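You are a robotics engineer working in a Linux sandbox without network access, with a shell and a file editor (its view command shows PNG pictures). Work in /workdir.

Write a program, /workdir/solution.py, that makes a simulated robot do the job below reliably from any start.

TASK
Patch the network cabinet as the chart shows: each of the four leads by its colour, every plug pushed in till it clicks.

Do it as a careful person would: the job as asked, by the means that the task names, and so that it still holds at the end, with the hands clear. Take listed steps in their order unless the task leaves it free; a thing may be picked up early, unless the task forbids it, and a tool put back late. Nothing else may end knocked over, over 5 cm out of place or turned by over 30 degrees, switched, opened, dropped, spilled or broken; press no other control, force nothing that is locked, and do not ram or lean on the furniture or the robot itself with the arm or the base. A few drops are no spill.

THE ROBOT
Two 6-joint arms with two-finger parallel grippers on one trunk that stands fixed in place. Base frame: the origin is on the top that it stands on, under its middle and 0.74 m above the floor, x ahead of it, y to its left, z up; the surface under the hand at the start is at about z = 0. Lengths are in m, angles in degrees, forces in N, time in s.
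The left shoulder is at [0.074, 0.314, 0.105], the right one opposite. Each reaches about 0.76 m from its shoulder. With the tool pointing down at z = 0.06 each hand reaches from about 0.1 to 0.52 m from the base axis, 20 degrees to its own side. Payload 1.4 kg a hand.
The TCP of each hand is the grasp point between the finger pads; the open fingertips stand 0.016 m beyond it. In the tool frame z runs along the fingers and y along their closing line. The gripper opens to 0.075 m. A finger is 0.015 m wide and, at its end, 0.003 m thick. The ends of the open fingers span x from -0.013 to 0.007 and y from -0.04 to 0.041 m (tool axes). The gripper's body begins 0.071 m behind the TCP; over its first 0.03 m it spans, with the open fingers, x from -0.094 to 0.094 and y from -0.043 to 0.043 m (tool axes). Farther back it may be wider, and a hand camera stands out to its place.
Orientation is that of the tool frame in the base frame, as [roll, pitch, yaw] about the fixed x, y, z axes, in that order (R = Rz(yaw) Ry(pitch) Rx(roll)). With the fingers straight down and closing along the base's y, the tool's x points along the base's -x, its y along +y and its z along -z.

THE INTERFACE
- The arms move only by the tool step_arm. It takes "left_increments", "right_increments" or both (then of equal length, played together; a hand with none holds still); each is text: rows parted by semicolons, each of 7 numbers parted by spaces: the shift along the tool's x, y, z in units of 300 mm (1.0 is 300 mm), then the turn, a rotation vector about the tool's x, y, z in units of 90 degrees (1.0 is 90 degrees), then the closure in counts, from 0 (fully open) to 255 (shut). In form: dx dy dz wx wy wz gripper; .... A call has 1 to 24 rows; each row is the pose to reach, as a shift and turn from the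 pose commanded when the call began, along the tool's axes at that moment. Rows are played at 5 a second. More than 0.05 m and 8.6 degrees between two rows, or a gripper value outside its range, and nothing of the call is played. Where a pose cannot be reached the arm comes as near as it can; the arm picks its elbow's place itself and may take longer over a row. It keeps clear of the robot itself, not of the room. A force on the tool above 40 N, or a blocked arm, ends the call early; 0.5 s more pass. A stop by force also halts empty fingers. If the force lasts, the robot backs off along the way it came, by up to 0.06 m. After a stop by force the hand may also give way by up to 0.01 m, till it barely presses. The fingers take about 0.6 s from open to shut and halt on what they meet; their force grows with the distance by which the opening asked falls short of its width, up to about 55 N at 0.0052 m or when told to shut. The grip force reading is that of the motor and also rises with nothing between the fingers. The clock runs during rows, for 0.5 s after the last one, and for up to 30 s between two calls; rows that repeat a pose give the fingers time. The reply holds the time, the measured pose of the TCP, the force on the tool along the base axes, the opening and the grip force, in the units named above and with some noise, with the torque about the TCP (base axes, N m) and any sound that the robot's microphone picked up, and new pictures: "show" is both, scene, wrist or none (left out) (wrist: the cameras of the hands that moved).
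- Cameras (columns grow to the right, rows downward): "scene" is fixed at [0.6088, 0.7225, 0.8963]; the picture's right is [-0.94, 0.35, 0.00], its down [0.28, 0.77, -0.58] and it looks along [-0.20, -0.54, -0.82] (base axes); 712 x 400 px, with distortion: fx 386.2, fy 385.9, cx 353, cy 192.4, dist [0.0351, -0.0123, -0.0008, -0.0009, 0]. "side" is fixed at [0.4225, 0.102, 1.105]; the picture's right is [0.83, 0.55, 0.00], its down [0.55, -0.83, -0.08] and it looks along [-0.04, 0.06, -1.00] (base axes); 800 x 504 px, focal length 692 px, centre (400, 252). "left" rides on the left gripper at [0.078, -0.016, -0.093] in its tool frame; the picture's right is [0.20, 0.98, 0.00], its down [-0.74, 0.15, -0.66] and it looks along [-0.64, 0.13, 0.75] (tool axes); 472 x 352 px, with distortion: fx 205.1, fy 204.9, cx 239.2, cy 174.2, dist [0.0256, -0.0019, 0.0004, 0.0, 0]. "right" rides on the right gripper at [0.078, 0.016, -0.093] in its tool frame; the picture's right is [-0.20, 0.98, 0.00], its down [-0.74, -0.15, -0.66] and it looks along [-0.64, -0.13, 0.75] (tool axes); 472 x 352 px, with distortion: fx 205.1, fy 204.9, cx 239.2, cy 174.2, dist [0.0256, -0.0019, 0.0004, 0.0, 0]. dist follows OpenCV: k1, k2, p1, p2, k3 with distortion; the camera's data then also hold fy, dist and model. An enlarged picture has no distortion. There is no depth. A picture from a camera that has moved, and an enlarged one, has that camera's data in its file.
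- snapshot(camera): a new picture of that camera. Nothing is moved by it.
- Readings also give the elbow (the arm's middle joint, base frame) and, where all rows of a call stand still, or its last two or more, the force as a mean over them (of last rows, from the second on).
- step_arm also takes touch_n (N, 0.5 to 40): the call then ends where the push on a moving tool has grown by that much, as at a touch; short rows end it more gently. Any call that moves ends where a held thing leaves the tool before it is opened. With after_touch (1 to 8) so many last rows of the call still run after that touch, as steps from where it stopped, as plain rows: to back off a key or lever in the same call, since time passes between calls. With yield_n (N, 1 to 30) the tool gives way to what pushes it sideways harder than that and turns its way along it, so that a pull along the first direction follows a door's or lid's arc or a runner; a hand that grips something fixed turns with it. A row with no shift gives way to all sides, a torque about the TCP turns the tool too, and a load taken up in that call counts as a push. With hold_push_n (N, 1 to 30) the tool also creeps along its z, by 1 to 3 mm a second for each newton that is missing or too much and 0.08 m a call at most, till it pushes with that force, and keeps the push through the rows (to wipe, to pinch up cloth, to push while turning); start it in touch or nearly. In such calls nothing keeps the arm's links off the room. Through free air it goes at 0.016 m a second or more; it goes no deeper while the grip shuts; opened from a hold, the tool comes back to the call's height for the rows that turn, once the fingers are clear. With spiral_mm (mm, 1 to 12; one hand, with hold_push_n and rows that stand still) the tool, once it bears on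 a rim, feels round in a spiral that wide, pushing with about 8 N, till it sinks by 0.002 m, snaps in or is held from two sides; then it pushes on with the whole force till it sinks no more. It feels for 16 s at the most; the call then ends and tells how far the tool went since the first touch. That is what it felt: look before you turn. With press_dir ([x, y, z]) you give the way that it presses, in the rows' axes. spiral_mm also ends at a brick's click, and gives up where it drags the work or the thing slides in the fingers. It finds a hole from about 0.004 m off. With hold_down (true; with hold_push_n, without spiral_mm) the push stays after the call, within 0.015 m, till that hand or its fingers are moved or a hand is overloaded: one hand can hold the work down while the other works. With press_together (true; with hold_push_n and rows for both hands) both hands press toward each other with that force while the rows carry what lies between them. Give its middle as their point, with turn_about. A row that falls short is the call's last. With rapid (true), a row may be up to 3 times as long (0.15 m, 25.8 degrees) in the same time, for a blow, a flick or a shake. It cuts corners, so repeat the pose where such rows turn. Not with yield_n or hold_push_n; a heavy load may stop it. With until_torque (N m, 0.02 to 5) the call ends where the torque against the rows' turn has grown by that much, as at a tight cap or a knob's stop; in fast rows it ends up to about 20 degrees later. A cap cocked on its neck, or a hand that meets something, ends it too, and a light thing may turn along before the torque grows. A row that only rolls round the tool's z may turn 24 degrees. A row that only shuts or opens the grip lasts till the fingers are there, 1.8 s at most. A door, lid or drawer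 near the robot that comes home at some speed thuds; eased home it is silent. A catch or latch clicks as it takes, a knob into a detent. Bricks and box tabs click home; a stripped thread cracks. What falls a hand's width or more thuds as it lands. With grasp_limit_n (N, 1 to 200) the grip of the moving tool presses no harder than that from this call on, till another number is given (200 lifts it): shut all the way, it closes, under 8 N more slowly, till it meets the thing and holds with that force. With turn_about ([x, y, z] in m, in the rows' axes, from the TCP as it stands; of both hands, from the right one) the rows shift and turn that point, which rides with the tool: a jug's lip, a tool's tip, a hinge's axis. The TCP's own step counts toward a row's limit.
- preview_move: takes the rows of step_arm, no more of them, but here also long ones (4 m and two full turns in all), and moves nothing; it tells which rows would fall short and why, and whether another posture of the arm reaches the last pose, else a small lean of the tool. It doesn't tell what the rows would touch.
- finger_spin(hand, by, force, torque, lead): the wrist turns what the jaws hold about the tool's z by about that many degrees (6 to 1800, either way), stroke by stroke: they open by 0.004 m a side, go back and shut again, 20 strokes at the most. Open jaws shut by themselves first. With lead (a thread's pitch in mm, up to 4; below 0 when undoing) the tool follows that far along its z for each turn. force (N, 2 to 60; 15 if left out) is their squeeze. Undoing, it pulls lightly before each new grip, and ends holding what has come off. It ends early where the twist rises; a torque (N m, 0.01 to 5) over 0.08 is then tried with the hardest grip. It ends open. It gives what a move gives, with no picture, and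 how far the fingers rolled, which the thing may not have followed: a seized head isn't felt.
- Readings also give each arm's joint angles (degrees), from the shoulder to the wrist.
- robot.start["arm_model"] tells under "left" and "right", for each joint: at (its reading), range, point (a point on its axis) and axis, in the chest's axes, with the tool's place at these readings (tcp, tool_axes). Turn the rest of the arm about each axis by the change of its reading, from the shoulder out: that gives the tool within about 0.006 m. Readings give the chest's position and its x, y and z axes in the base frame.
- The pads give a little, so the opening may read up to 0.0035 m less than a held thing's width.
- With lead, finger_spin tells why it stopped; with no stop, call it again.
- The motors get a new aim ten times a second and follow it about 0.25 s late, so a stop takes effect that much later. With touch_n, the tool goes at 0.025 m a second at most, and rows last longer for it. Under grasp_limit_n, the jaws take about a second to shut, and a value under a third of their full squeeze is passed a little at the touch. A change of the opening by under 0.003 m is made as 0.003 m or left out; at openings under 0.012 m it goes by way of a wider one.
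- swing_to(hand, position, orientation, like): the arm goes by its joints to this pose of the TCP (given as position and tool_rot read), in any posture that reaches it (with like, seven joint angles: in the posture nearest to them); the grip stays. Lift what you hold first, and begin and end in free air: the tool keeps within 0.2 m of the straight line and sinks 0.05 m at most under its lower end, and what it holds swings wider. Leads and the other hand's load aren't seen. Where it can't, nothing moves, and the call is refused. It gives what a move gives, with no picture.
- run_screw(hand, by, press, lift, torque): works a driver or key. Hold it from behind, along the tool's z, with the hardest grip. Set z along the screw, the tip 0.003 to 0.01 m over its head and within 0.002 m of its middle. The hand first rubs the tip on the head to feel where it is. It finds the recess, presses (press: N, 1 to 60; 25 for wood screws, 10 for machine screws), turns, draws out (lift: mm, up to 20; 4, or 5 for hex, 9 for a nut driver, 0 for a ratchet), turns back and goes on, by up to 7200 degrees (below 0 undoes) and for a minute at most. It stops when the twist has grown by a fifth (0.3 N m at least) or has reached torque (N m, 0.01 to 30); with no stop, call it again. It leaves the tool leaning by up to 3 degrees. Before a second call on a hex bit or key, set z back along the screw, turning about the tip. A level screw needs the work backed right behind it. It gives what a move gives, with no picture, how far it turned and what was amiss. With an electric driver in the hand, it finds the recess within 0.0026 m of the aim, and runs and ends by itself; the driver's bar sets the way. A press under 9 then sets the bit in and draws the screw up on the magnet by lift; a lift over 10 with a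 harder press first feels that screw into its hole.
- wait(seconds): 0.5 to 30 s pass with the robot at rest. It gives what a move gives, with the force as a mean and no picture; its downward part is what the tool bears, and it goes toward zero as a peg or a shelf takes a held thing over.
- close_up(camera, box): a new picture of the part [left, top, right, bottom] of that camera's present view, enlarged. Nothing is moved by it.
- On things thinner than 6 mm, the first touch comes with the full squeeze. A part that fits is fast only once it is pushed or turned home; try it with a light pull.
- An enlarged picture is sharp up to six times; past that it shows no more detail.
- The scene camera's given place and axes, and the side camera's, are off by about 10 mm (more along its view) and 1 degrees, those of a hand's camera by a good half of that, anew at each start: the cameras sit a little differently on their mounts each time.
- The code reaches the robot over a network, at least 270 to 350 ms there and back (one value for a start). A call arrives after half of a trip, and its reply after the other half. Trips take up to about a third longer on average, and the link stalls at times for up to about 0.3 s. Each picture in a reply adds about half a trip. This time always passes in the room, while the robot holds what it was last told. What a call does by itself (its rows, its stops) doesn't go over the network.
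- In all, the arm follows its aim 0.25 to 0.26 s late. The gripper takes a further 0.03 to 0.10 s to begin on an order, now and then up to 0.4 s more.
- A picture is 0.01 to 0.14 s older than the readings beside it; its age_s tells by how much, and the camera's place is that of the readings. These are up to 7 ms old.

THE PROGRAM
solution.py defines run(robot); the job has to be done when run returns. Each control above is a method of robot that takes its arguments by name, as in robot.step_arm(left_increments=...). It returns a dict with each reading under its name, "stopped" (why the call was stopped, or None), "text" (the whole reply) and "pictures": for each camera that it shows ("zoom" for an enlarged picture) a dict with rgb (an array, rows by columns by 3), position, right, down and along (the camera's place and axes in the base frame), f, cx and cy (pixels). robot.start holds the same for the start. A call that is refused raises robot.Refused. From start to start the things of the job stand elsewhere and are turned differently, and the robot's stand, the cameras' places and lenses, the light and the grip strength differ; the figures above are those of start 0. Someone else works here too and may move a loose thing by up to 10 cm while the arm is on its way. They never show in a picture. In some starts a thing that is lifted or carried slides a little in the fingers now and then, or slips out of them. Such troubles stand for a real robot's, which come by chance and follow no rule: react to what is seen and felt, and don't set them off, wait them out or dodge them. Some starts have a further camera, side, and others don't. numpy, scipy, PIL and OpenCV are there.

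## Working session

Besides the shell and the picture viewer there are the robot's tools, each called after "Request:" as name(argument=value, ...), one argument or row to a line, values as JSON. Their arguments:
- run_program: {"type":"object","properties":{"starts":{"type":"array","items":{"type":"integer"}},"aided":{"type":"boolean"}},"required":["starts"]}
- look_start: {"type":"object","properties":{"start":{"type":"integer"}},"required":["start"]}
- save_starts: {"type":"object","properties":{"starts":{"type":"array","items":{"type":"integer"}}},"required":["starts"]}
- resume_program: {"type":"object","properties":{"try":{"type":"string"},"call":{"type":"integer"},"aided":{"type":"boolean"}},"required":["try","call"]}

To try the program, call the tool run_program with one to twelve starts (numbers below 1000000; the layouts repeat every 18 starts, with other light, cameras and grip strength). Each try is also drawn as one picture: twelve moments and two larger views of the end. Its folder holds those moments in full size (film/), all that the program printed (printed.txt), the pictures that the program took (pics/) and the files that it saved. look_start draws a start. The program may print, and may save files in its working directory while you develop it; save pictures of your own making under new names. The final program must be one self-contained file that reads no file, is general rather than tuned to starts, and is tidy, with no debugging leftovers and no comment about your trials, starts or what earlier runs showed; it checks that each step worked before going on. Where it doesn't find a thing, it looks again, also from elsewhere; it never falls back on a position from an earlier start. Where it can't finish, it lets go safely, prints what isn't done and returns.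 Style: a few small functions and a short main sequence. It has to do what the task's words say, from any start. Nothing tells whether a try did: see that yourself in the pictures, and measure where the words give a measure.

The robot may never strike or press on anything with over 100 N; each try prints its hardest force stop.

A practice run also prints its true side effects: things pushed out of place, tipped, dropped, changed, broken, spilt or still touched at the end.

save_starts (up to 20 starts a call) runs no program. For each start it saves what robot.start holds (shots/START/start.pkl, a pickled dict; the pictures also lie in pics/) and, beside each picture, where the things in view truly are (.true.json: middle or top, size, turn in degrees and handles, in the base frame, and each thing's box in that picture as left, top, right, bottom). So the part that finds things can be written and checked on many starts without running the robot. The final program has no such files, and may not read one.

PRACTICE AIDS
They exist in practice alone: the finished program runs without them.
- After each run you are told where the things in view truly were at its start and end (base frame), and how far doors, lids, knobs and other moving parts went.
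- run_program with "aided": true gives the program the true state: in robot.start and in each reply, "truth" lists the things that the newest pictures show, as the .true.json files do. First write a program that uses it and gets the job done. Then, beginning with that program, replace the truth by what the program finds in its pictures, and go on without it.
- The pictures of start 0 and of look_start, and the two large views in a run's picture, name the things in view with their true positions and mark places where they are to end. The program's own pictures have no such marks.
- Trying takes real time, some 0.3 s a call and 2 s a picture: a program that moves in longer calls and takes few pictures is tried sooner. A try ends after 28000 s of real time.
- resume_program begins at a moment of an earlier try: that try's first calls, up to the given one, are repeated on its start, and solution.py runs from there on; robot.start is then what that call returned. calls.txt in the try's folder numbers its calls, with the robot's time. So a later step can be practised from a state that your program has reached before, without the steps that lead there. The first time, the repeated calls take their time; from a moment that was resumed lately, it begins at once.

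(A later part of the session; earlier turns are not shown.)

```bash
cd /workdir; cat src/j_plug_in.py; head -12 runs/073_start199/printed.txt; for s in 199 201 207; do echo == $s; grep -n -i "stop" runs/073_start$s/calls.txt | head -5 | cut -c1-260; done; head -3 runs/073_start201/calls.txt | cut -c1-300; ls -la --time-style=full-iso runs/073_start*/film.png
```

```text
# ------------------------------------------------------------------ plugging in

BESIDE = 15  # how far from a socket the tip is first set down
STRAY = 5  # the calibrated arm is off by no more than this
SUNK = 1.9  # from this depth on the tip is in the mouth
PROBES = ((0, 0), (3, 0), (-3, 0), (0, 3), (0, -3), (6, 0), (-6, 0))  # where it feels for the mouth
ROCKS = ((0, 0, EASY), (0, 0, FIRM), (10, 0, FIRM), (-8, 6, FIRM), (0, -10, FIRM))  # pushes on a plug that binds: ahead, aside, grip


def turning_path(cell, held, u, turn, lean, final):
    """Poses that dip the plug's tip behind the switch and draw it against the switch until the fingers are there too, and two
    that raise the hand again. They lie well beyond where the hand gets, since the wrist gives way."""
    def behind(distance, height, axes):
        return pinching(edge((0, distance, height)), axes)

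    edge, tilt = cell.cabinet @ upright(u, SWITCH[3], turn, FACE), max(min(40, held.angle - 12), held.angle - lean)
    dipped = held.tip_at(edge((0, (8 if held.colour == 'black' else 6) + abs(turn) / 8, -13)), cell.front + turn, tilt)
    _, distance, height = edge.local(dipped(PINCH))
    leaning, end = dipped.R, tool_axes(cell.front + turn, final)
    return [behind(distance + 10, 38, leaning), behind(distance, min(max(height, 7), 11), leaning), behind(distance - 14, -2, leaning),
            behind(-12, -4, dipped.toward(Pose(R=end), .2).R), behind(-14, -3, end), behind(13, 2, end), behind(14, 48, end)]


def loosen(hand):
    """Eases the grip until a plug can turn in it."""
    for _ in range(3):
        hand.grip(0, LIGHT)
        if hand.squeeze < 10:
            return
        hand.grip(0, FIRM)


def plan_turning(cell, held):
    """A turning path on the side from which the plug has come, and its final lean."""
    side = np.sign(cell.cabinet.local(cell.last_seen[held.colour])[0])
    taken = np.array([SOCKETS[name][0] for name in cell.plugged])

    def cost(option):
        u, turn, lean, final = option
        crowded = (30 - abs(u - taken)).max(initial=0)
        return abs(u - 90 * side) + 6 * crowded + 200 * (u * side < -10) + 4 * abs(turn) + 2 * final - 3 * lean

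    options = sorted(product(range(-110, 111, 10), (0, -14, 14, -26, 26), (50, 43, 36), (-14, -4, 8)), key=cost)
    paths = ((turning_path(cell, held, *option), option[-1]) for option in options)
    for path, final in islice((each for each in paths if all(cell.allows(pose, -3) for pose in each[0])), 150):
        if cell.route([pose + -4 * cell.cabinet.R[:, 1] for pose in path], LOW):
            return path, final
    raise Trouble('there is no room to turn the plug')


def turn_nose_down(cell, held):
    """Turns the plug between the fingers until it points nearly along them."""
    hand, enough = cell.hand, 26
    for attempt in range(5):
        if held.angle < enough:
            return
        if attempt == 4:
            raise Trouble('the plug cannot be turned nose down')
        path, final = plan_turning(cell, held)
        cell.travel(path[0], LOW)
        hand.settle(path[0], 1.5)
        loosen(hand)
        path = [pose + (hand.target.p - hand.pose.p) for pose in path]
        hand.trace(sum((straight(a, b, 4, 4) for a, b in zip([hand.target] + path[1:], path[1:5])), []))
        hand.grip(0, FIRM)
        hand.trace(straight(hand.target, path[5], 8) + straight(path[5], path[6], 12))
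        held.measure(24 + .6 * final)
        enough = max(enough + 4, 34 + .6 * final)


def pose_at_socket(cell, held, name, attempt):
    """A pose of the tool that has the plug's tip at the mouth of a socket, with room to push it in, and the plug's tilt in it."""
    socket, side = cell.socket(name), 90 * np.sign(SOCKETS[name][0]) * (-1) ** attempt
    turns = side * np.array([0, 1, -1, 2, -2, 3, -3]) / 3 if name in ROUND else (side, -side) if held.rolled else (0,)
    for tilt, turn in product((0, 4, -4, 8, -8, 12, -12, 16, 20), turns):
        pose = held.tip_at(socket, cell.front + turn, tilt)
        ahead = level(pose.R[:, 0])
        poses = [pose + (16 * Z - BESIDE * ahead), pose + 12 * Z, pose + -12 * Z]
        if all(cell.allows(each, -8) for each in poses) and cell.route([*poses, pose + (6 * ahead - 22 * Z)], LOW):
            return pose, tilt
    raise Trouble('the socket is out of reach')


def dab(held, point):
    """Lowers the plug's tip on a point, making up for the soft joints on the way, and presses lightly. Gives where it gets."""
    hand = held.hand
    for height in (10, 6.5, 3.5):
        hand.line(hand.target + (point + height * Z - hand.pose(held.tip)))
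    hand.push(8, 20)
    return hand.pose(held.tip)


def enters(held, point):
    """Dabs at a point of a box's top and tells whether the tip sinks in. On the mouth's edge it sinks a little and is stirred."""
    hand = held.hand
    raise_tip(held, point[2] + 13)
    if .7 < point[2] - dab(held, point)[2] < SUNK:
        hand.trace([hand.target + step for step in (*7 * AROUND, 0 * Z)])
        hand.push(11 - hand.force[2], 5)
    return point[2] - hand.pose(held.tip)[2] >= SUNK


def raise_tip(held, height):
    hand = held.hand
    slack = hand.target + (hand.pose(held.tip) - hand.target(held.tip))
    hand.trace(straight(hand.target, slack, 12) + straight(slack, slack + (height - slack(held.tip)[2]) * Z, 6))


def open_sockets(cell, view, names):
    """The pixels of those of these sockets that the view shows empty."""
    found = {name: find_socket(view, cell.cabinet, name, 6) for name in names if view.shows(cell.socket(name), 10)}
    return {name: pixel for name, pixel in found.items() if pixel is not None}


def feel_for_socket(cell, held, name, ahead):
    """Sets the tip down beside a socket, so that the camera has both on one plane. Gives where the hand has to think the socket."""
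    tip = dab(held, cell.socket(name) - BESIDE * ahead + 3 * Z)
    view = cell.hand.look()
    sockets = open_sockets(cell, view, set(SOCKETS) - set(cell.plugged))
    if sockets:
        correct(view, cell.cabinet, sockets)
    mouth = view.at_height(sockets.get(name, view.project(cell.socket(name))), FACE)
    found = tip + (mouth - view.at_height(view.project(view.tool(held.tip)), FACE + .5)) * (1, 1, 0)
    error = (found - cell.socket(name)) * (1, 1, 0)
    return found - error * max(1 - STRAY / np.linalg.norm(error), 0)


def press_home(held, ahead, tilt):
    """Pushes a plug that stands in its socket until it clicks or slips off, rocking it if need be; tells whether it has clicked."""
    hand, entry = held.hand, held.hand.pose(held.tip)
    if not hand.clicked and not tilt:
        hand.push(HARDEST, 40, plumb=True)
    for forth, aside, grip in ROCKS:
        if hand.clicked or np.linalg.norm((hand.pose(held.tip) - entry)[:2]) > 10 + abs(tilt) / 2:
            break
        aim = hand.pose + ((forth + (grip == EASY) * (3 + tilt / 3)) * ahead + aside * np.cross(Z, ahead) - 1.5 * Z)
        if hand.reaches(aim + -6 * Z):
            hand.line(aim, 5)
            hand.grip(0, grip)
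            if not hand.clicked:
                hand.push(1.2 * grip - hand.force[2], .8 * grip, plumb=True)
    hand.ease()
    return hand.clicked


def insert(cell, held, name, attempt):
    """Finds the socket's mouth with the upright plug and pushes it in. Tells whether it has clicked."""
    if not -2 < held.pose.local(17 * Z)[0] < 14.5:
        raise Trouble('the plug has slid too far between the fingers')
    hand, (pose, tilt) = cell.hand, pose_at_socket(cell, held, name, attempt)
    ahead = level(pose.R[:, 0])
    cell.travel(pose + (16 * Z - BESIDE * ahead), LOW)
    mouth = feel_for_socket(cell, held, name, ahead)
    if any(enters(held, mouth + forth * ahead + aside * np.cross(Z, ahead)) for forth, aside in PROBES):
        if press_home(held, ahead, tilt):
            return True
        hand.grip(0, FIRM)
    raise_tip(held, mouth[2] + 20)
    return False


def withdraw(cell):
    """Lets go of a plug in its socket. A hand that has turned toward the other leads turns back from under their arches."""
    let_go(cell.hand)
    here = cell.hand.target
    turn = wrap(heading(here.R[:, 0]) - cell.front)
    if abs(turn) > 20 and any(turn * (SOCKETS[name][0] - cell.cabinet.local(here.p)[0]) > 0 for name in cell.plugged):
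        cell.travel(Pose(here.p, rotation(-turn * Z) @ here.R), 0)
connect: the plug is not flat between the fingers
connect: the arm would meet the robot itself
connect: the plug does not sit well in the fingers
connect: the plug is gone or cannot be reached
connect: the plug does not sit well in the fingers
connect: the plug is gone or cannot be reached
connect: the plug is gone or cannot be reached
connect: the plug is gone or cannot be reached
connect: the arm was stopped on its way
lay_down: the arm was stopped on its way
connect: the plug is gone or cannot be reached
connect: the plug is gone or cannot be reached
== 199
== 201
== 207
1 1.5 s step_arm
2 3.6 s step_arm
3 5.0 s step_arm
-rw-r--r-- 1 agent agent 1219822 1970-01-01 00:00:00.000000000 +0000 runs/073_start198/film.png
-rw-r--r-- 1 agent agent 1335690 1970-01-01 00:00:00.000000000 +0000 runs/073_start199/film.png
-rw-r--r-- 1 agent agent 1214460 1970-01-01 00:00:00.000000000 +0000 runs/073_start200/film.png
-rw-r--r-- 1 agent agent 1354700 1970-01-01 00:00:00.000000000 +0000 runs/073_start201/film.png
-rw-r--r-- 1 agent agent 1490363 1970-01-01 00:00:00.000000000 +0000 runs/073_start202/film.png
-rw-r--r-- 1 agent agent 1408024 1970-01-01 00:00:00.000000000 +0000 runs/073_start203/film.png
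-rw-r--r-- 1 agent agent 1450068 1970-01-01 00:00:00.000000000 +0000 runs/073_start204/film.png
-rw-r--r-- 1 agent agent 1417412 1970-01-01 00:00:00.000000000 +0000 runs/073_start205/film.png
-rw-r--r-- 1 agent agent 1216037 1970-01-01 00:00:00.000000000 +0000 runs/073_start206/film.png
-rw-r--r-- 1 agent agent 1392733 1970-01-01 00:00:00.000000000 +0000 runs/073_start207/film.png
-rw-r--r-- 1 agent agent 1416863 1970-01-01 00:00:00.000000000 +0000 runs/073_start208/film.png
-rw-r--r-- 1 agent agent 1336601 1970-01-01 00:00:00.000000000 +0000 runs/073_start209/film.png
```

```bash
cd /workdir; cat src/b_hand.py; grep -n "def travel" -A28 src/f_room.py; cat tmp/pf.py
```

```text
# ------------------------------------------------------------------ a hand

PINCH = np.array([-2, 0, 11])  # where the fingers hold a plug that they took from a surface
PADS = np.array([-5, 0, 8])  # the point that it turns about
FINGERTIPS = np.array([(0, -8, 10), (0, 8, 10)])
STIFFNESS = 5  # N at most for each mm by which the hand is held back from its aim
HARDEST = 31  # N, the hardest push
GIVE = np.array([.18, .18, .18, 2.3, 2.3, 2.3])  # how far the joints give way for each N m


def closure_for(gap):
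    return int(255 * (1 - gap / 75))


class Hand:
    """Moves one arm and takes its pictures. Poses are true ones; joint angles are those of the motors."""

    def __init__(self, robot, side):
        self.robot, self.side = robot, side
        self.base, self.offsets = Pose(), np.zeros(6)
        self.closure, self.clicked, self.load = 0, False, FINGERTIPS
        self.sag, self.adrift = 0 * Z, False  # how far the hand hangs below its aim; whether a stop has made the aim unsure
        self.read(robot.start)
        self.aim = self.reading
        self.whole = robot.start['pictures'][side]
        self.mount = self.given_mount = self.reading.inverse() @ camera_pose(self.whole)
        self.views = [View(self, self.whole)]

    def call(self, control, **arguments):
        try:
            return getattr(self.robot, control)(**arguments)
        except self.robot.Refused as refusal:
            raise Trouble('the robot refuses: %s' % refusal)

    def read(self, reply):
        roll, pitch, yaw = reply[self.side + '_tool_rot']
        axes = rotation(yaw * Z) @ rotation(pitch * Y) @ rotation(roll * X)
        self.reading = Pose(1000 * np.array(reply[self.side + '_position']), axes)
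        self.gap, self.squeeze = 1000 * reply[self.side + '_finger_gap'], reply[self.side + '_grip_force']
        self.force = np.array(reply[self.side + '_contact_force'])
        self.clicked |= bool(re.search('snap|click', str(reply.get('heard'))))
        return reply

    def tool_at(self, q):
        return self.base @ forward(self.side, q + self.offsets)[0]

    def joints(self, pose):
        return joints_for(self.side, self.base.inverse() @ pose) - self.offsets

    @property
    def q(self):
        """The joint angles that the arm is meant to have."""
        return joints_for(self.side, self.aim + -self.sag)

    @property
    def target(self):
        return self.tool_at(self.q)

    @property
    def pose(self):
        return self.tool_at(joints_for(self.side, self.reading))

    def margin(self, pose):
        """How far the joints are from their limits at this pose; below 0 it is out of reach."""
        q = self.joints(pose)
        return min((q - LOWEST - BENT).min(), (HIGHEST - q).min())

    def aim_for(self, q):
        q = joints_for(self.side, forward(self.side, q)[0] + self.sag)
        return forward(self.side, np.clip(q, LOWEST + .5, HIGHEST - .5))[0]

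    def rows(self, path):
        """A list of joint angles as the argument of a move."""
        steps = [self.aim.inverse() @ self.aim_for(q) for q in path]
        rows = [' '.join('%.5f' % value for value in (*step.p / 300, *turn_of(step.R) / 90)) + ' %d' % self.closure for step in steps]
        return {self.side + '_increments': ';'.join(rows)}

    def follow(self, path, **options):
        """Plays a list of joint angles, one a row, and tells whether the move has run to its end."""
        for first in range(0, len(path), 24):
            part = [self.q] + path[first:first + 24]
            reply = self.read(self.call('step_arm', **self.rows(part[1:]), **options))
            short = re.search(r'as far as the arm can: row (\d+)', reply['text'])
            if reply['stopped'] or short:
                self.aim, self.adrift = self.reading, True
                if short:
                    self.swing(part[int(short[1]) - 1])
                    raise Trouble('the arm would meet the robot itself')
                return False
            self.aim = self.aim_for(part[-1])
        return True

    def swing(self, q):
        """Goes to joint angles close by, if it can, with a move that does not build on the last aim."""
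        aim = self.aim_for(q)
        angles = heading(aim.R[2, [2, 1]]), -np.degrees(np.arcsin(aim.R[2, 0])), heading(aim.R[:, 0])
        with suppress(Trouble):
            reply = self.read(self.call('swing_to', hand=self.side, position=(aim.p / 1000).tolist(),
                                        orientation=np.array(angles).tolist(), like=np.insert(q, 2, 0).tolist()))
            self.aim, self.adrift = (self.reading, True) if reply['stopped'] else (aim, False)

    def steady(self):
        """Makes the aim sure again."""
        self.swing(self.joints(self.pose + 5 * Z))

    def reach_along(self, path):
        """How many of a list of joint angles the arm could go through without meeting the robot itself."""
        count = len(path) // 24 + 1
        for first in range(count):
            short = re.search(r'short: row (\d+)', self.call('preview_move', **self.rows(path[first::count]))['text'])
            if short:
                return first + count * (int(short[1]) - 1)
        return len(path)

    def reaches(self, pose):
        return self.reach_along([self.joints(pose)]) > 0

    def trace(self, poses, **options):
        return self.follow([self.joints(pose) for pose in poses], **options)

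    def line(self, goal, step=25, **options):
        return self.trace(straight(self.target, goal, step), **options)

    def settle(self, goal, within=.8, tries=4):
        """Makes up for the soft joints until the tool is at the goal."""
        for _ in range(tries):
            pose, target = self.pose, self.target
            if np.linalg.norm(goal(PINCH) - pose(PINCH)) < within and pose.apart(goal)[1] < 1.5:
                return
            if pose.apart(target)[0] > 16:
                raise Trouble('the hand is held up by something')
            self.line(Pose(target.p + goal.p - pose.p, goal.R @ pose.R.T @ target.R))

    def relieved(self, goal):
        """The goal, set off so that the soft joints no longer press sideways with the fingertips."""
        if np.linalg.norm(self.force[:2]) < 3:
            return goal
        q = self.joints(goal)
        levers = np.degrees([self.tool_at(q + step)(PINCH) - self.tool_at(q)(PINCH) for step in np.eye(6)]) / 1000
        offset = self.tool_at(q + .8 * GIVE * (levers[:, :2] @ self.force[:2]))
        return offset if self.reaches(offset) else goal

    def push(self, force, way, plumb=False):
        """Lowers the aim in steps, by `way` at most, until the hand presses so much harder or something clicks.

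        A hand that leans presses along its fingers, unless it is told to press `plumb`.
        """
        force, self.clicked = min(force + self.force[2], HARDEST), False
        while way > 0 and not self.reaches(self.target + -(way + 3) * Z):
            way -= 3
        while way > 0 and self.force[2] < force and not self.clicked:
            step = min((force + 6 - self.force[2]) / STIFFNESS, way)
            goal = self.target + -step * Z
            way = way - step if self.line(self.relieved(goal) if plumb else goal) else 0

    def ease(self):
        """Stops pressing."""
        self.line(self.pose, 8)

    def grip(self, gap, force=200):
        self.closure = closure_for(gap)
        return self.follow([self.q] * 2, grasp_limit_n=force)

    def look(self, at=None, zoom=1):
        """The camera's whole picture, or the part around a point enlarged."""
        if at is None:
            self.views.append(View(self, self.call('snapshot', camera=self.side)['pictures'][self.side]))
            return self.views[-1]
        size = np.array(self.whole['rgb'].shape[1::-1])
        local = (self.pose @ self.mount).local(at)
        middle = np.array([self.whole['cx'], self.whole['cy']]) + self.whole['f'] * local[:2] / local[2]
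        corner = np.clip(middle - size / zoom / 2, 0, size - size / zoom)
        box = [float(value) for value in (*corner, *corner + size / zoom)]
        return View(self, self.call('close_up', camera=self.side, box=box)['pictures']['zoom'])


def straight(start, goal, step, turn=7):
    """Poses along a straight line, at most `step` and `turn` apart."""
    length, angle = start.apart(goal)
    count = int(max(length / step, angle / turn)) + 1
    return [start.toward(goal, (i + 1) / count) for i in range(count)]


def by_joints(side, start, goal, step=35, turn=7.5):
    """Joint angles evenly from start to goal, so close that the tool's poses are at most `step` and `turn` apart."""
    poses = [forward(side, q)[0] for q in np.linspace(start, goal, 9)]
    length, angle = 8 * np.max([a.apart(b) for a, b in zip(poses, poses[1:])], axis=0)
    return list(np.linspace(start, goal, int(max(length / step, angle / turn)) + 2)[1:])
130:    def travel(self, goal, lowest=CRUISE):
131-        hand = self.hand
132-        if hand.adrift:
133-            hand.steady()
134-        way = self.route([goal], lowest) or lowest > LOW and (self.route([goal], (lowest + LOW) // 2) or self.route([goal], LOW))
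135-        if not way:
136-            raise Trouble('the way is blocked')
137-        if not hand.follow(way) or hand.pose.apart(goal)[0] > 25:
138-            hand.adrift = True
139-            raise Trouble('the arm was stopped on its way')
140-        hand.sag = np.clip(hand.aim.p[2] - hand.reading.p[2], 0, 12) * Z
"""pf.py run first last cols width : a try's own pictures by file number"""
import sys,glob,os
from PIL import Image, ImageDraw
run,a,b,cols,w=sys.argv[1],*map(int,sys.argv[2:6]);h=w*352//472
fs=sorted((int(os.path.basename(f).split('_')[0]),f) for f in glob.glob('/workdir/runs/%s/pics/*.png'%run))
ims=[]
for i,f in fs:
    if a<=i<=b:
        im=Image.open(f).convert('RGB').resize((w,h)); ImageDraw.Draw(im).text((3,3),str(i),fill=(255,0,255)); ims.append(im)
ims=ims[:30]
M=Image.new('RGB',(w*cols,h*((len(ims)+cols-1)//cols)))
for k,im in enumerate(ims): M.paste(im,(w*(k%cols),h*(k//cols)))
M.save('/workdir/tmp/m.png')
```

View /workdir/runs/073_start201/film.png

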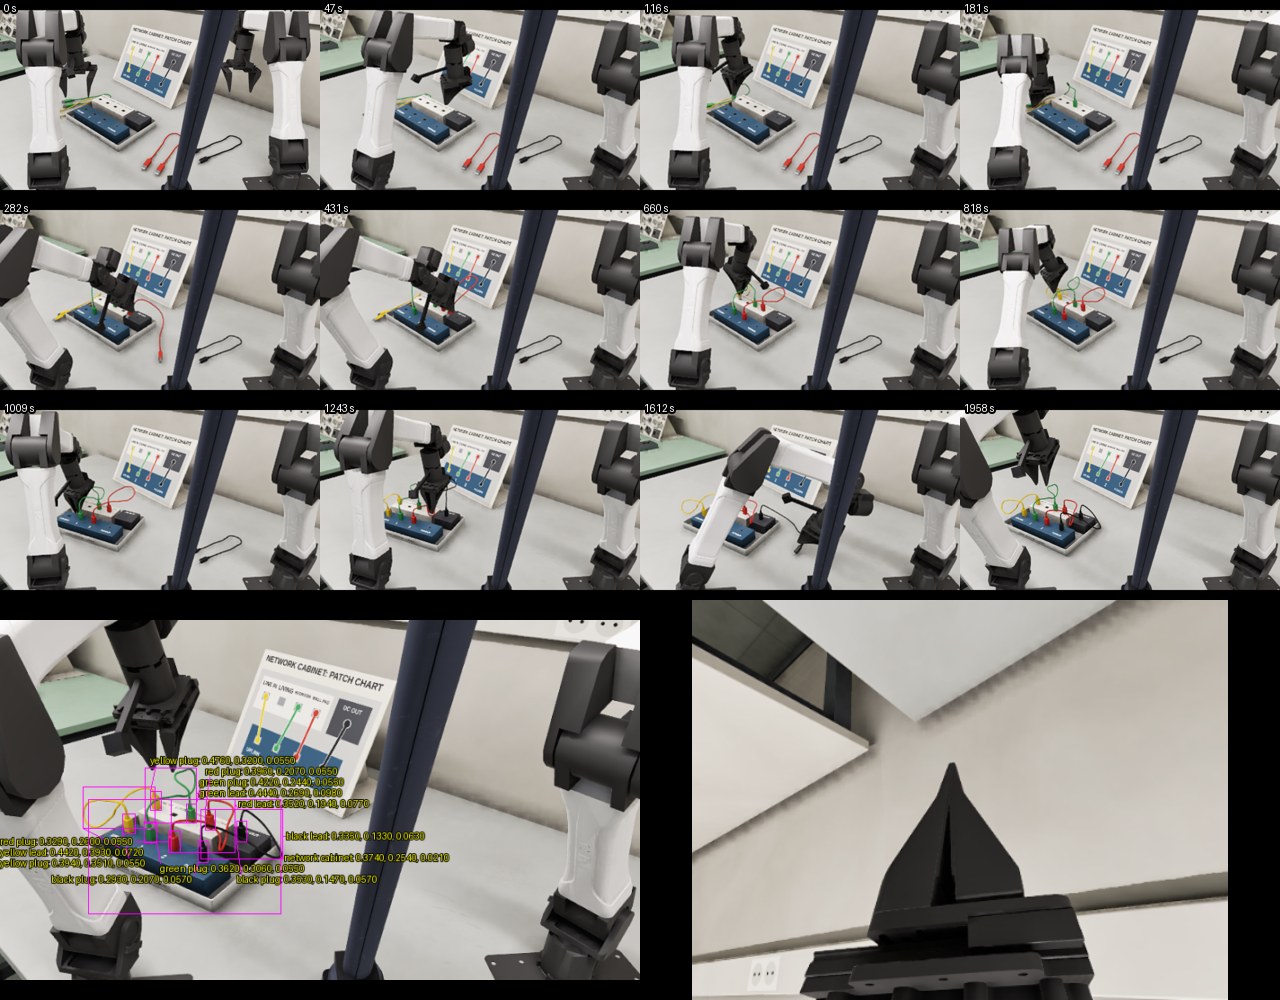

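```bash
cd /workdir; for s in 199 201 207; do echo == $s; awk '{if($4=="snapshot"||$4=="close_up")n++; if($4=="swing_to")printf "%s@%s(pic %d) ", $1,$2,n}' runs/073_start$s/calls.txt | cut -c1-700; echo; ls runs/073_start$s/pics | head -4 | tr '\n' ' '; ls runs/073_start$s/pics | wc -l; done; sed -n 1,128p src/f_room.py
```

```text
== 199
175@212.6(pic 28) 1075@1202.4(pic 104) 1137@1283.7(pic 117) 1149@1296.6(pic 119) 1204@1367.0(pic 139) 1267@1438.1(pic 156) 1391@1591.2(pic 183) 1448@1660.2(pic 204) 1478@1706.5(pic 213) 1624@1859.6(pic 262) 1632@1867.7(pic 262) 1659@1900.8(pic 276) 1687@1938.5(pic 290) 1723@1981.4(pic 307) 2020@2289.4(pic 337) 3256@2885.9(pic 347) 3338@2985.4(pic 359) 3394@3049.9(pic 369) 4532@3565.2(pic 383) 4573@3615.2(pic 393) 4609@3659.9(pic 408) 4646@3703.3(pic 422) 4674@3738.2(pic 430) 4719@3807.6(pic 445) 4765@3855.4(pic 460) 4800@3895.9(pic 472) 4846@3948.2(pic 486) 4908@4017.1(pic 506) 4936@4050.6(pic 514) 4965@4087.9(pic 522) 5008@4144.9(pic 537) 5076@4226.9(pic 569) 5125@4290.7(pic 591) 5219@4420.

000_left.json 000_left.png 000_right.json 000_right.png 3720
== 201
466@538.8(pic 65) 809@937.7(pic 119) 815@945.3(pic 119) 1128@1310.6(pic 146) 1166@1365.4(pic 150) 1224@1430.5(pic 159) 1309@1525.8(pic 182) 1373@1596.5(pic 194) 1517@1692.0(pic 206) 1569@1754.7(pic 217) 1639@1831.7(pic 233) 

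000_left.json 000_left.png 000_right.json 000_right.png 500
== 207
368@417.2(pic 47) 375@426.4(pic 47) 431@512.0(pic 69) 491@606.8(pic 92) 553@700.9(pic 117) 614@791.6(pic 141) 671@880.2(pic 160) 1097@1373.0(pic 228) 1162@1469.9(pic 253) 1214@1557.7(pic 273) 1309@1687.8(pic 300) 1362@1783.4(pic 319) 1432@1884.6(pic 343) 1469@1944.6(pic 357) 1536@2042.5(pic 383) 1589@2129.5(pic 404) 1660@2235.6(pic 430) 1712@2328.7(pic 450) 1784@2432.9(pic 476) 

000_left.json 000_left.png 000_right.json 000_right.png 968


# ------------------------------------------------------------------ moving about

BALLS = np.array([(-25, 0, -10, 10), (-55, 0, -30, 13), (-83, -30, -52, 15), (-83, 30, -52, 15), (-45, -25, -75, 25),
                  (-45, 25, -75, 25), (0, -25, -80, 20), (0, 25, -80, 20), (-35, 0, -120, 45), (50, 0, -100, 18),
                  (88, -12, -100, 18), (88, 12, -100, 18), (-44, 0, -166, 42)], float)  # the hand: centre and radius
STAND = ((-45, 45, -45, 45, 0, 60), (-30, 30, -30, 30, 0, 900), (20, 100, 260, 340, 0, 135), (20, 100, -340, -260, 0, 135))
CRUISE = 225  # the empty hand travels above the arches of the leads
LOW = 50  # a plug is carried as low as it can be from here up, so that the lead does not drag the other plug along
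DETOURS = ((0, 0, 1), (0, 70, 1), (70, 0, 1), (70, 70, 1), (150, 150, 1), (0, 0, 0), (70, 70, 0), (150, 150, 0), (70, 150, 1),
           (150, 70, 1), (230, 230, 1), (230, 230, 0))  # how far the arm is drawn in at either end, and whether it goes straight up


def finger_edges(gap):
    """Points along the outer faces of the two fingers, in the tool's frame."""
    z = np.arange(14., -45, -3)
    rear, out = np.interp(z, (-50, -32, 16), (-90, -51, -5)), gap / 2 + np.interp(z, (-59, -12, 16), (27, 7.5, 3))
    return np.vstack([np.column_stack([6 + part * (rear - 6), sign * out, z]) for part in (0, .33, .67, 1) for sign in (1, -1)])


class Cell:
    """The working arm and what is known of the things around it."""

    def __init__(self, hand, cabinet):
        self.hand, self.cabinet, self.chart, self.view = hand, cabinet, None, None
        self.plugged, self.last_seen = {}, {}
        self.failed, self.shifted = [], 0  # grasps that have failed, and how many of them before the lead was last shifted

    @property
    def front(self):
        """The heading from the cabinet's back to its front."""
        return heading(-self.cabinet.R[:, 1])

    def homeward(self, point):
        """The heading from a point to the shoulder."""
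        return heading(SHOULDER[self.hand.side] - point)

    def socket(self, name):
        return self.cabinet(socket_place(name))

    def sockets_with(self, colour):
        return [self.socket(name) for name, each in self.plugged.items() if each == colour]

    def failures_near(self, point, first=0):
        return [pose for pose in self.failed[first:] if np.linalg.norm(pose.p - point) < 45]

    def boxes(self):
        """The things on the table to keep clear of, each as a frame and the limits of a box in it."""
        boxes = [(Pose(), limits) for limits in STAND]
        walls = (-150, 150, -95, -92), (-150, 150, 92, 95), (-150, -147, -95, 95), (147, 150, -95, 95)
        boxes += [(self.cabinet, (*wall, 0, 25)) for wall in walls] + [(self.cabinet, (*box, 0, FACE)) for box in (SWITCH, PANEL, SUPPLY)]
        boxes += [(self.cabinet @ Pose(socket_place(name)), (-7, 7, -6, 6, 0, 50)) for name in self.plugged]
        return boxes + ([(self.chart @ BOARD, (-225, 225, 0, 315, -150, 8))] if self.chart else [])

    def room(self, points):
        """How far these points are from the nearest thing on the table."""
        gaps = []
        for frame, limits in self.boxes():
            local = frame.local(points)
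            gaps.append(np.linalg.norm(np.maximum(np.maximum(limits[::2] - local, local - limits[1::2]), 0), axis=-1))
        return np.min(gaps, axis=0)

    def sees(self, eye, points):
        """Which of these points are not hidden from an eye by the things on the table."""
        clear = np.ones(len(points), bool)
        for frame, limits in self.boxes():
            start = frame.local(eye)
            parts = (np.array([[limits[::2]], [limits[1::2]]]) - start) / (frame.local(points) - start + 1e-9)
            clear &= parts.min(axis=0).max(axis=1, initial=0) > parts.max(axis=0).min(axis=1, initial=1)
        return clear

    def way_out(self, point):
        """The direction on the table that leads straight away from a thing close to this point, or None."""
        point = point * (1, 1, 0)
        way = AROUND[self.room(point + 40 * AROUND).argmax()]
        rooms = self.room(point + np.outer((0, 20, 40), way))
        return way if rooms[0] < 18 and np.diff(rooms).min() > 16 else None

    def clearance(self, path):
        """The least room around the hand, but for its fingertips, and the wrist along a list of joint angles."""
        frames = [forward(self.hand.side, q + self.hand.offsets) for q in path]
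        points = self.hand.base([[*tool(BALLS[:, :3]), wrist((-74, 0, 0))] for tool, wrist in frames])
        return (np.minimum(self.room(points), points[..., 2]) - np.r_[BALLS[:, 3], 40]).min()

    def allows(self, pose, room=2):
        return self.hand.margin(pose) > 1.5 and self.clearance([self.hand.joints(pose)]) > room

    def raised(self, pose, height, inward=0, sector=180):
        """The pose lifted to a height, drawn in and swung into a sector ahead, leaning outward as far as the arm needs."""
        shoulder, swivel = Pose(SHOULDER[self.hand.side]), self.hand.joints(pose)[0]
        pose = shoulder @ upright(0, 0, np.clip(swivel, -sector, sector) - swivel) @ shoulder.inverse() @ pose
        out = level(pose.p - shoulder.p)
        place = pose.p + max(height - pose.p[2], 0) * Z - inward * out
        for lean in (0, 5, -5, 10, -10, 15, 20, 25, 30, 40, 50):
            lifted = Pose(place, rotation(lean * np.cross(out, Z)) @ pose.R)
            if self.hand.margin(lifted) > 1:
                return lifted
        return None

    def routes(self, goal, lowest):
        """Lists of joint angles up, across and down to the goal; in the later ones the arm is drawn in, or has less room."""
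        hand, start, narrow = self.hand, self.hand.target, []
        enough = min(20, self.clearance([hand.q, hand.joints(goal)]) - 1)
        for first, last, steep in DETOURS:
            for height in range(lowest, max(lowest, 140) + 16, 15):
                sector = 180 if steep else 70
                stops = (start, steep * height), (start, height, first, sector), (goal, height, last, sector), (goal, steep * height)
                stops = start, *(self.raised(*stop) for stop in stops), goal
                stops = [hand.joints(stop) for stop in stops if stop]
                legs = [by_joints(hand.side, a, b, 25) if abs(a - b).max() > .05 else [] for a, b in zip(stops, stops[1:])]
                if self.room([hand.tool_at(q)(hand.load) for q in sum(legs[1:-1], stops[1:2])]).min() > 12:
                    path = sum(legs, []) or stops[-1:]
                    room = self.clearance(path)
                    if room > enough:
                        yield path
                        break
                    narrow += [(room, path)] * bool(room > min(0, enough - 1))
        yield from (path for _, path in sorted(narrow, key=lambda each: -each[0])[:2])

    def route(self, poses, lowest=CRUISE):
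        """A way to the first of these poses from which the arm can go on through the others, or None."""
        then = [self.hand.joints(pose) for pose in poses[1:]]
        for way in islice(self.routes(poses[0], lowest), 8):
            reach = self.hand.reach_along(way + then)
            if reach >= len(way):
                return way if reach == len(way + then) else None
        return None
```

View /workdir/runs/073_start207/film.png

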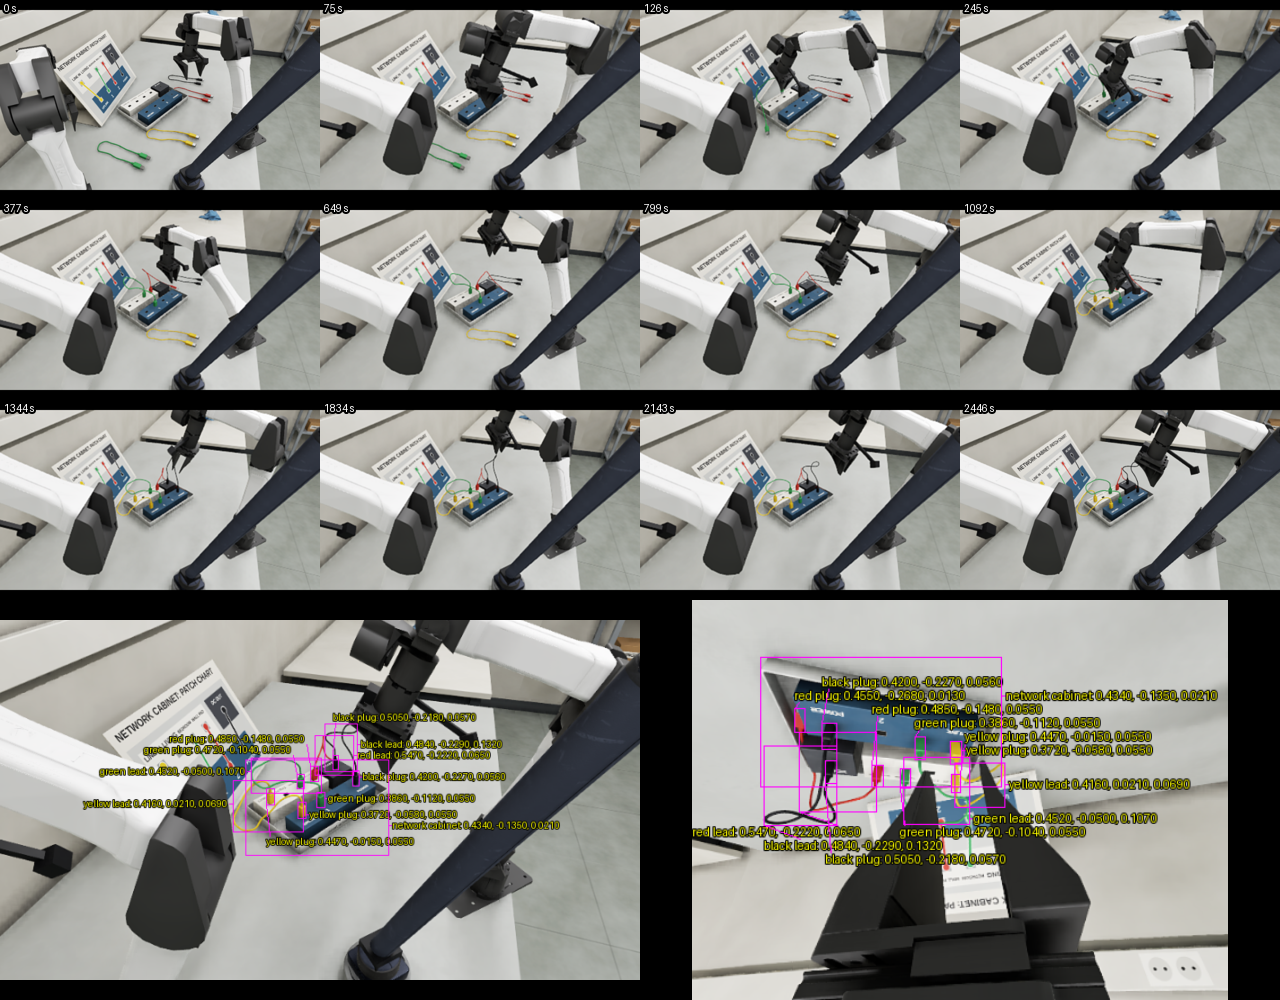

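View /workdir/runs/073_start199/film.png

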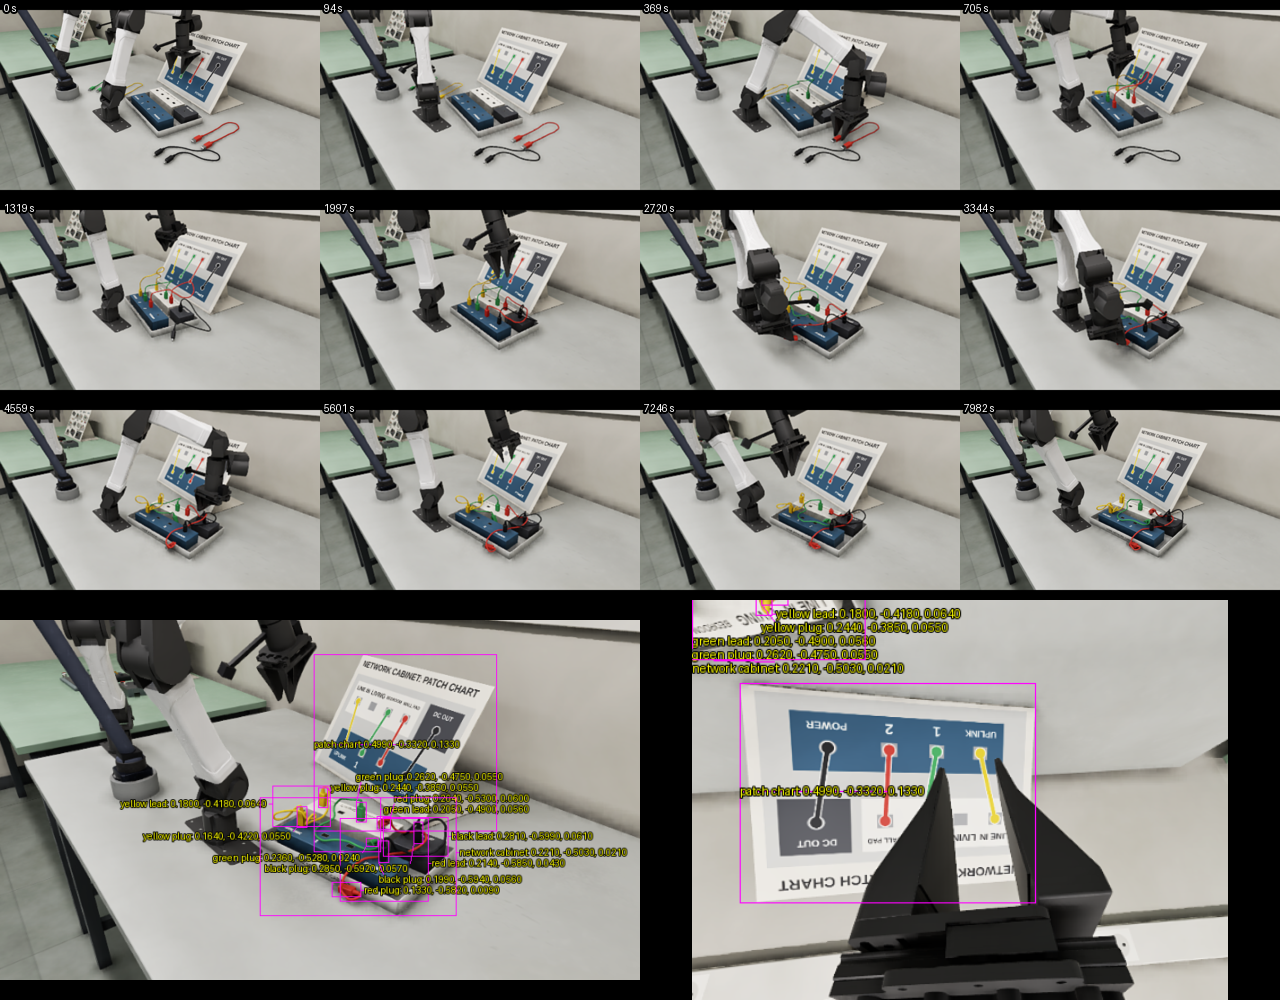

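```bash
cd /workdir; python3 tmp/pf.py 073_start207 44 53 5 300; cp tmp/m.png tmp/m1.png; python3 tmp/pf.py 073_start201 115 124 5 300; cp tmp/m.png tmp/m2.png;  python3 tmp/pf.py 073_start199 258 267 5 300; cp tmp/m.png tmp/m3.png; python3 -c "
from PIL import Image
ims=[Image.open('/workdir/tmp/m%d.png'%i) for i in (1,2,3)]
M=Image.new('RGB',(1500,sum(i.height+8 for i in ims)));y=0
for i in ims: M.paste(i,(0,y)); y+=i.height+8
M.save('/workdir/tmp/m.png')"; for a in "207 345 378" "201 790 818" "199 1605 1634"; do set -- $a; echo == $1; sed -n "$2,$3p" runs/073_start$1/calls.txt | awk '{printf "%s:%s:%s ",$1,$2,substr($4,1,4)}'; echo; done; grep -n "def viewpoints" -A32 src/h_search.py; grep -n "def guess_cabinet" -A28 src/c_cabinet.py; grep -n "^SOCKETS" -A4 src/*.py; grep -n -i "lead\b.*long\|LEAD *=" src/*.py
```

```text
== 207
345:384.1:step 346:385.1:step 347:386.1:step 348:387.1:step 349:388.1:step 350:389.1:step 351:390.3:step 352:392.1:step 353:393.5:step 354:393.8:clos 355:395.4:prev 356:395.7:prev 357:398.1:step 358:399.1:step 359:400.2:step 360:401.2:step 361:402.4:step 362:408.0:step 363:410.0:step 364:411.2:step 365:413.6:step 366:413.9:clos 367:416.2:step 368:417.2:swin 369:417.9:prev 370:418.2:prev 371:421.6:step 372:423.1:step 373:424.7:step 374:425.3:prev 375:426.4:swin 376:426.7:prev 377:430.9:step 378:431.2:snap 
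== 201
790:916.9:step 791:917.9:step 792:919.0:step 793:920.1:step 794:921.2:step 795:921.6:prev 796:922.6:step 797:923.7:step 798:924.8:step 799:925.8:step 800:927.0:step 801:928.0:step 802:929.1:step 803:930.6:step 804:931.8:step 805:932.5:prev 806:932.8:prev 807:935.3:step 808:936.6:step 809:937.7:swin 810:938.4:prev 811:938.8:prev 812:941.1:step 813:942.6:step 814:944.3:step 815:945.3:swin 816:945.7:prev 817:947.2:step 818:947.6:prev 
== 199
1605:1836.7:prev 1606:1838.0:step 1607:1839.1:step 1608:1840.2:step 1609:1841.2:step 1610:1841.7:prev 1611:1842.8:step 1612:1843.8:step 1613:1845.0:step 1614:1846.1:step 1615:1847.2:step 1616:1848.2:step 1617:1849.3:step 1618:1851.1:step 1619:1852.5:step 1620:1853.3:prev 1621:1853.7:prev 1622:1857.2:step 1623:1858.5:step 1624:1859.6:swin 1625:1860.3:prev 1626:1860.8:prev 1627:1862.2:step 1628:1863.7:step 1629:1865.4:step 1630:1866.3:prev 1631:1866.6:prev 1632:1867.7:swin 1633:1868.1:prev 1634:1868.5:prev 
155:def viewpoints(cell, near):
156-    """Poses from which to look around a point, other ones each time. Each shows what it can of what the earlier ones have not."""
157-    hand, camera, options = cell.hand, cell.hand.views[-1], []
158-    places = lying_places(cell, near)
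159-    wanted = 1 / (1 + (np.linalg.norm(places - near, axis=-1) / 140) ** 4)
160-    free = (~grown(camera.gripper(), 15)).astype(np.float32)
161-    for swivel, out, turn in product(range(-100 + 7 * len(hand.views) % 20, 101, 20), (210, 300, 400), (0, -85, 85)):
162-        facing = cell.homeward(cell.cabinet.p) + swivel
163-        pose = cell.raised(Pose(upright(*SHOULDER[hand.side][:2], facing)(-out * X), tool_axes(facing + turn, 0)), CRUISE + 10)
164-        if pose and cell.allows(pose, 15):
165-            points = camera.tool(pose.local(places))
166-            sharp = np.minimum(380 / np.linalg.norm(points - camera.pose.p, axis=-1), 1) ** 3
167-            shown = camera.sample(free, points).ravel() * camera.shows(points, 20) * cell.sees(pose(hand.mount.p), places)
168-            options.append((pose, shown * sharp * (.8 if turn else 1)))
169-    while options:
170-        pose, shown = options.pop(np.argmax([shown @ wanted for _, shown in options]))
171-        if cell.route([pose]):
172-            wanted *= 1 - .8 * shown
173-            yield pose
32:def guess_cabinet(view):
33-    """Where the pattern of the three boxes fits the picture best, as (score, the cabinet's frame)."""
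34-    step, rgb = 5, balanced(view)
35-    points = grid(Pose((*SHOULDER[view.hand.side][:2] + (250, 0), FACE)), 400, 450, step)
36-    blue = view.sample(blueness(rgb), points)
37-    dark = view.sample(np.clip(1.6 - 2 * rgb.max(axis=2), 0, 1) * (1 - blueness(rgb)), points)
38-    white = view.sample(np.clip(4 * rgb.min(axis=2) - 2.6, 0, 1), points)
39-    best = (0, None)
40-    for yaw in range(-180, 0, 4):
41-        spots = upright(0, 0, yaw).local(grid(Pose(), 180, 180, step))
42-        switch, panel, supply = (inside(spots, box).astype(np.float32) for box in (SWITCH, PANEL, SUPPLY))
43-        around = inside(spots, (-150, 150, -125, 100)) & ~inside(spots, (-125, 125, -100, -10))
44-        score = (cv2.filter2D(blue, -1, (switch - 1.5 * around).astype(np.float32)) + .3 * cv2.filter2D(white, -1, panel)
45-                 + .3 * cv2.filter2D(dark, -1, supply)) / switch.sum()
46-        row, column = np.unravel_index(score.argmax(), score.shape)
47-        if score.max() > best[0]:
48-            best = (score.max(), upright(*points[row, column, :2], yaw))
49-    return best
50-
51-
52-def socket_contrast(view, points, step, is_round):
53-    """For each of a grid's points: how much darker a socket there is than its rim, in the mean and on its worst side."""
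54-    grey = view.sample(np.log(view.rgb.mean(axis=2, dtype=np.float32) + 20), points)
55-    x, y, _ = np.moveaxis(grid(Pose(), 9, 7, step), -1, 0)
56-    across = abs(x) - abs(y) - (0 if is_round else 2)
57-    out = np.hypot(x, y) - 3.1 if is_round else np.maximum(abs(x) - 6.5, abs(y) - 4.5)
58-    edge = out * np.exp(-.5 * (out / max(.6, step)) ** 2)
59-    sides = []
60-    for part in ((across > 0) & (x > 0), (across > 0) & (x < 0), (across <= 0) & (y > 0), (across <= 0) & (y < 0)):
src/c_cabinet.py:5:SOCKETS = {'UPLINK': (-90, -40), '1': (-35, -40), '2': (20, -40), 'POWER': (85, -40), 'LINE IN': (-112, 45),
src/c_cabinet.py-6-           'LIVING': (-66, 45), 'BEDROOM': (-20, 45), 'WALL PAD': (26, 45), 'DC OUT': (100, 45)}
src/c_cabinet.py-7-ROUND = ('POWER', 'DC OUT')
src/c_cabinet.py-8-
src/c_cabinet.py-9-
src/d_calibrate.py:78:    lead = {'yellow': np.minimum(red, green) - blue - 2 * np.maximum(abs(red - green) - .2 * top, 0),
src/f_room.py:10:LOW = 50  # a plug is carried as low as it can be from here up, so that the lead does not drag the other plug along
Traceback (most recent call last):
    fh = fp.fileno()
         ^^^^^^^^^
AttributeError: '_idat' object has no attribute 'fileno'

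During handling of the above exception, another exception occurred:

Traceback (most recent call last):
  File "/workdir/tmp/pf.py", line 13, in <module>
    M.save('/workdir/tmp/m.png')
    ~~~~~~^^^^^^^^^^^^^^^^^^^^^^
ValueError: cannot write empty image
Traceback (most recent call last):
  File "<string>", line 3, in <module>
    ims=[Image.open('/workdir/tmp/m%d.png'%i) for i in (1,2,3)]
         ~~~~~~~~~~^^^^^^^^^^^^^^^^^^^^^^^^^^
PIL.UnidentifiedImageError: cannot identify image file '/workdir/tmp/m3.png'
```

View /workdir/tmp/m.png

```bash
cd /workdir; python3 -c "
import glob,os
from PIL import Image, ImageDraw
M=Image.new('RGB',(1500,224*3+16))
for r,(s,n) in enumerate(((207,47),(201,119),(199,262))):
    fs=sorted((int(os.path.basename(f).split('_')[0]),f) for f in glob.glob('runs/073_start%d/pics/*.png'%s))
    fs=[f for f in fs if f[0]>0]
    for k,(i,f) in enumerate(fs[n-3:n+2]):
        im=Image.open(f).convert('RGB').resize((300,224)); ImageDraw.Draw(im).text((3,3),'%d %d'%(s,i),fill=(255,0,255)); M.paste(im,(300*k,232*r))
M.save('tmp/m.png')"
```

```text
(no output)
```

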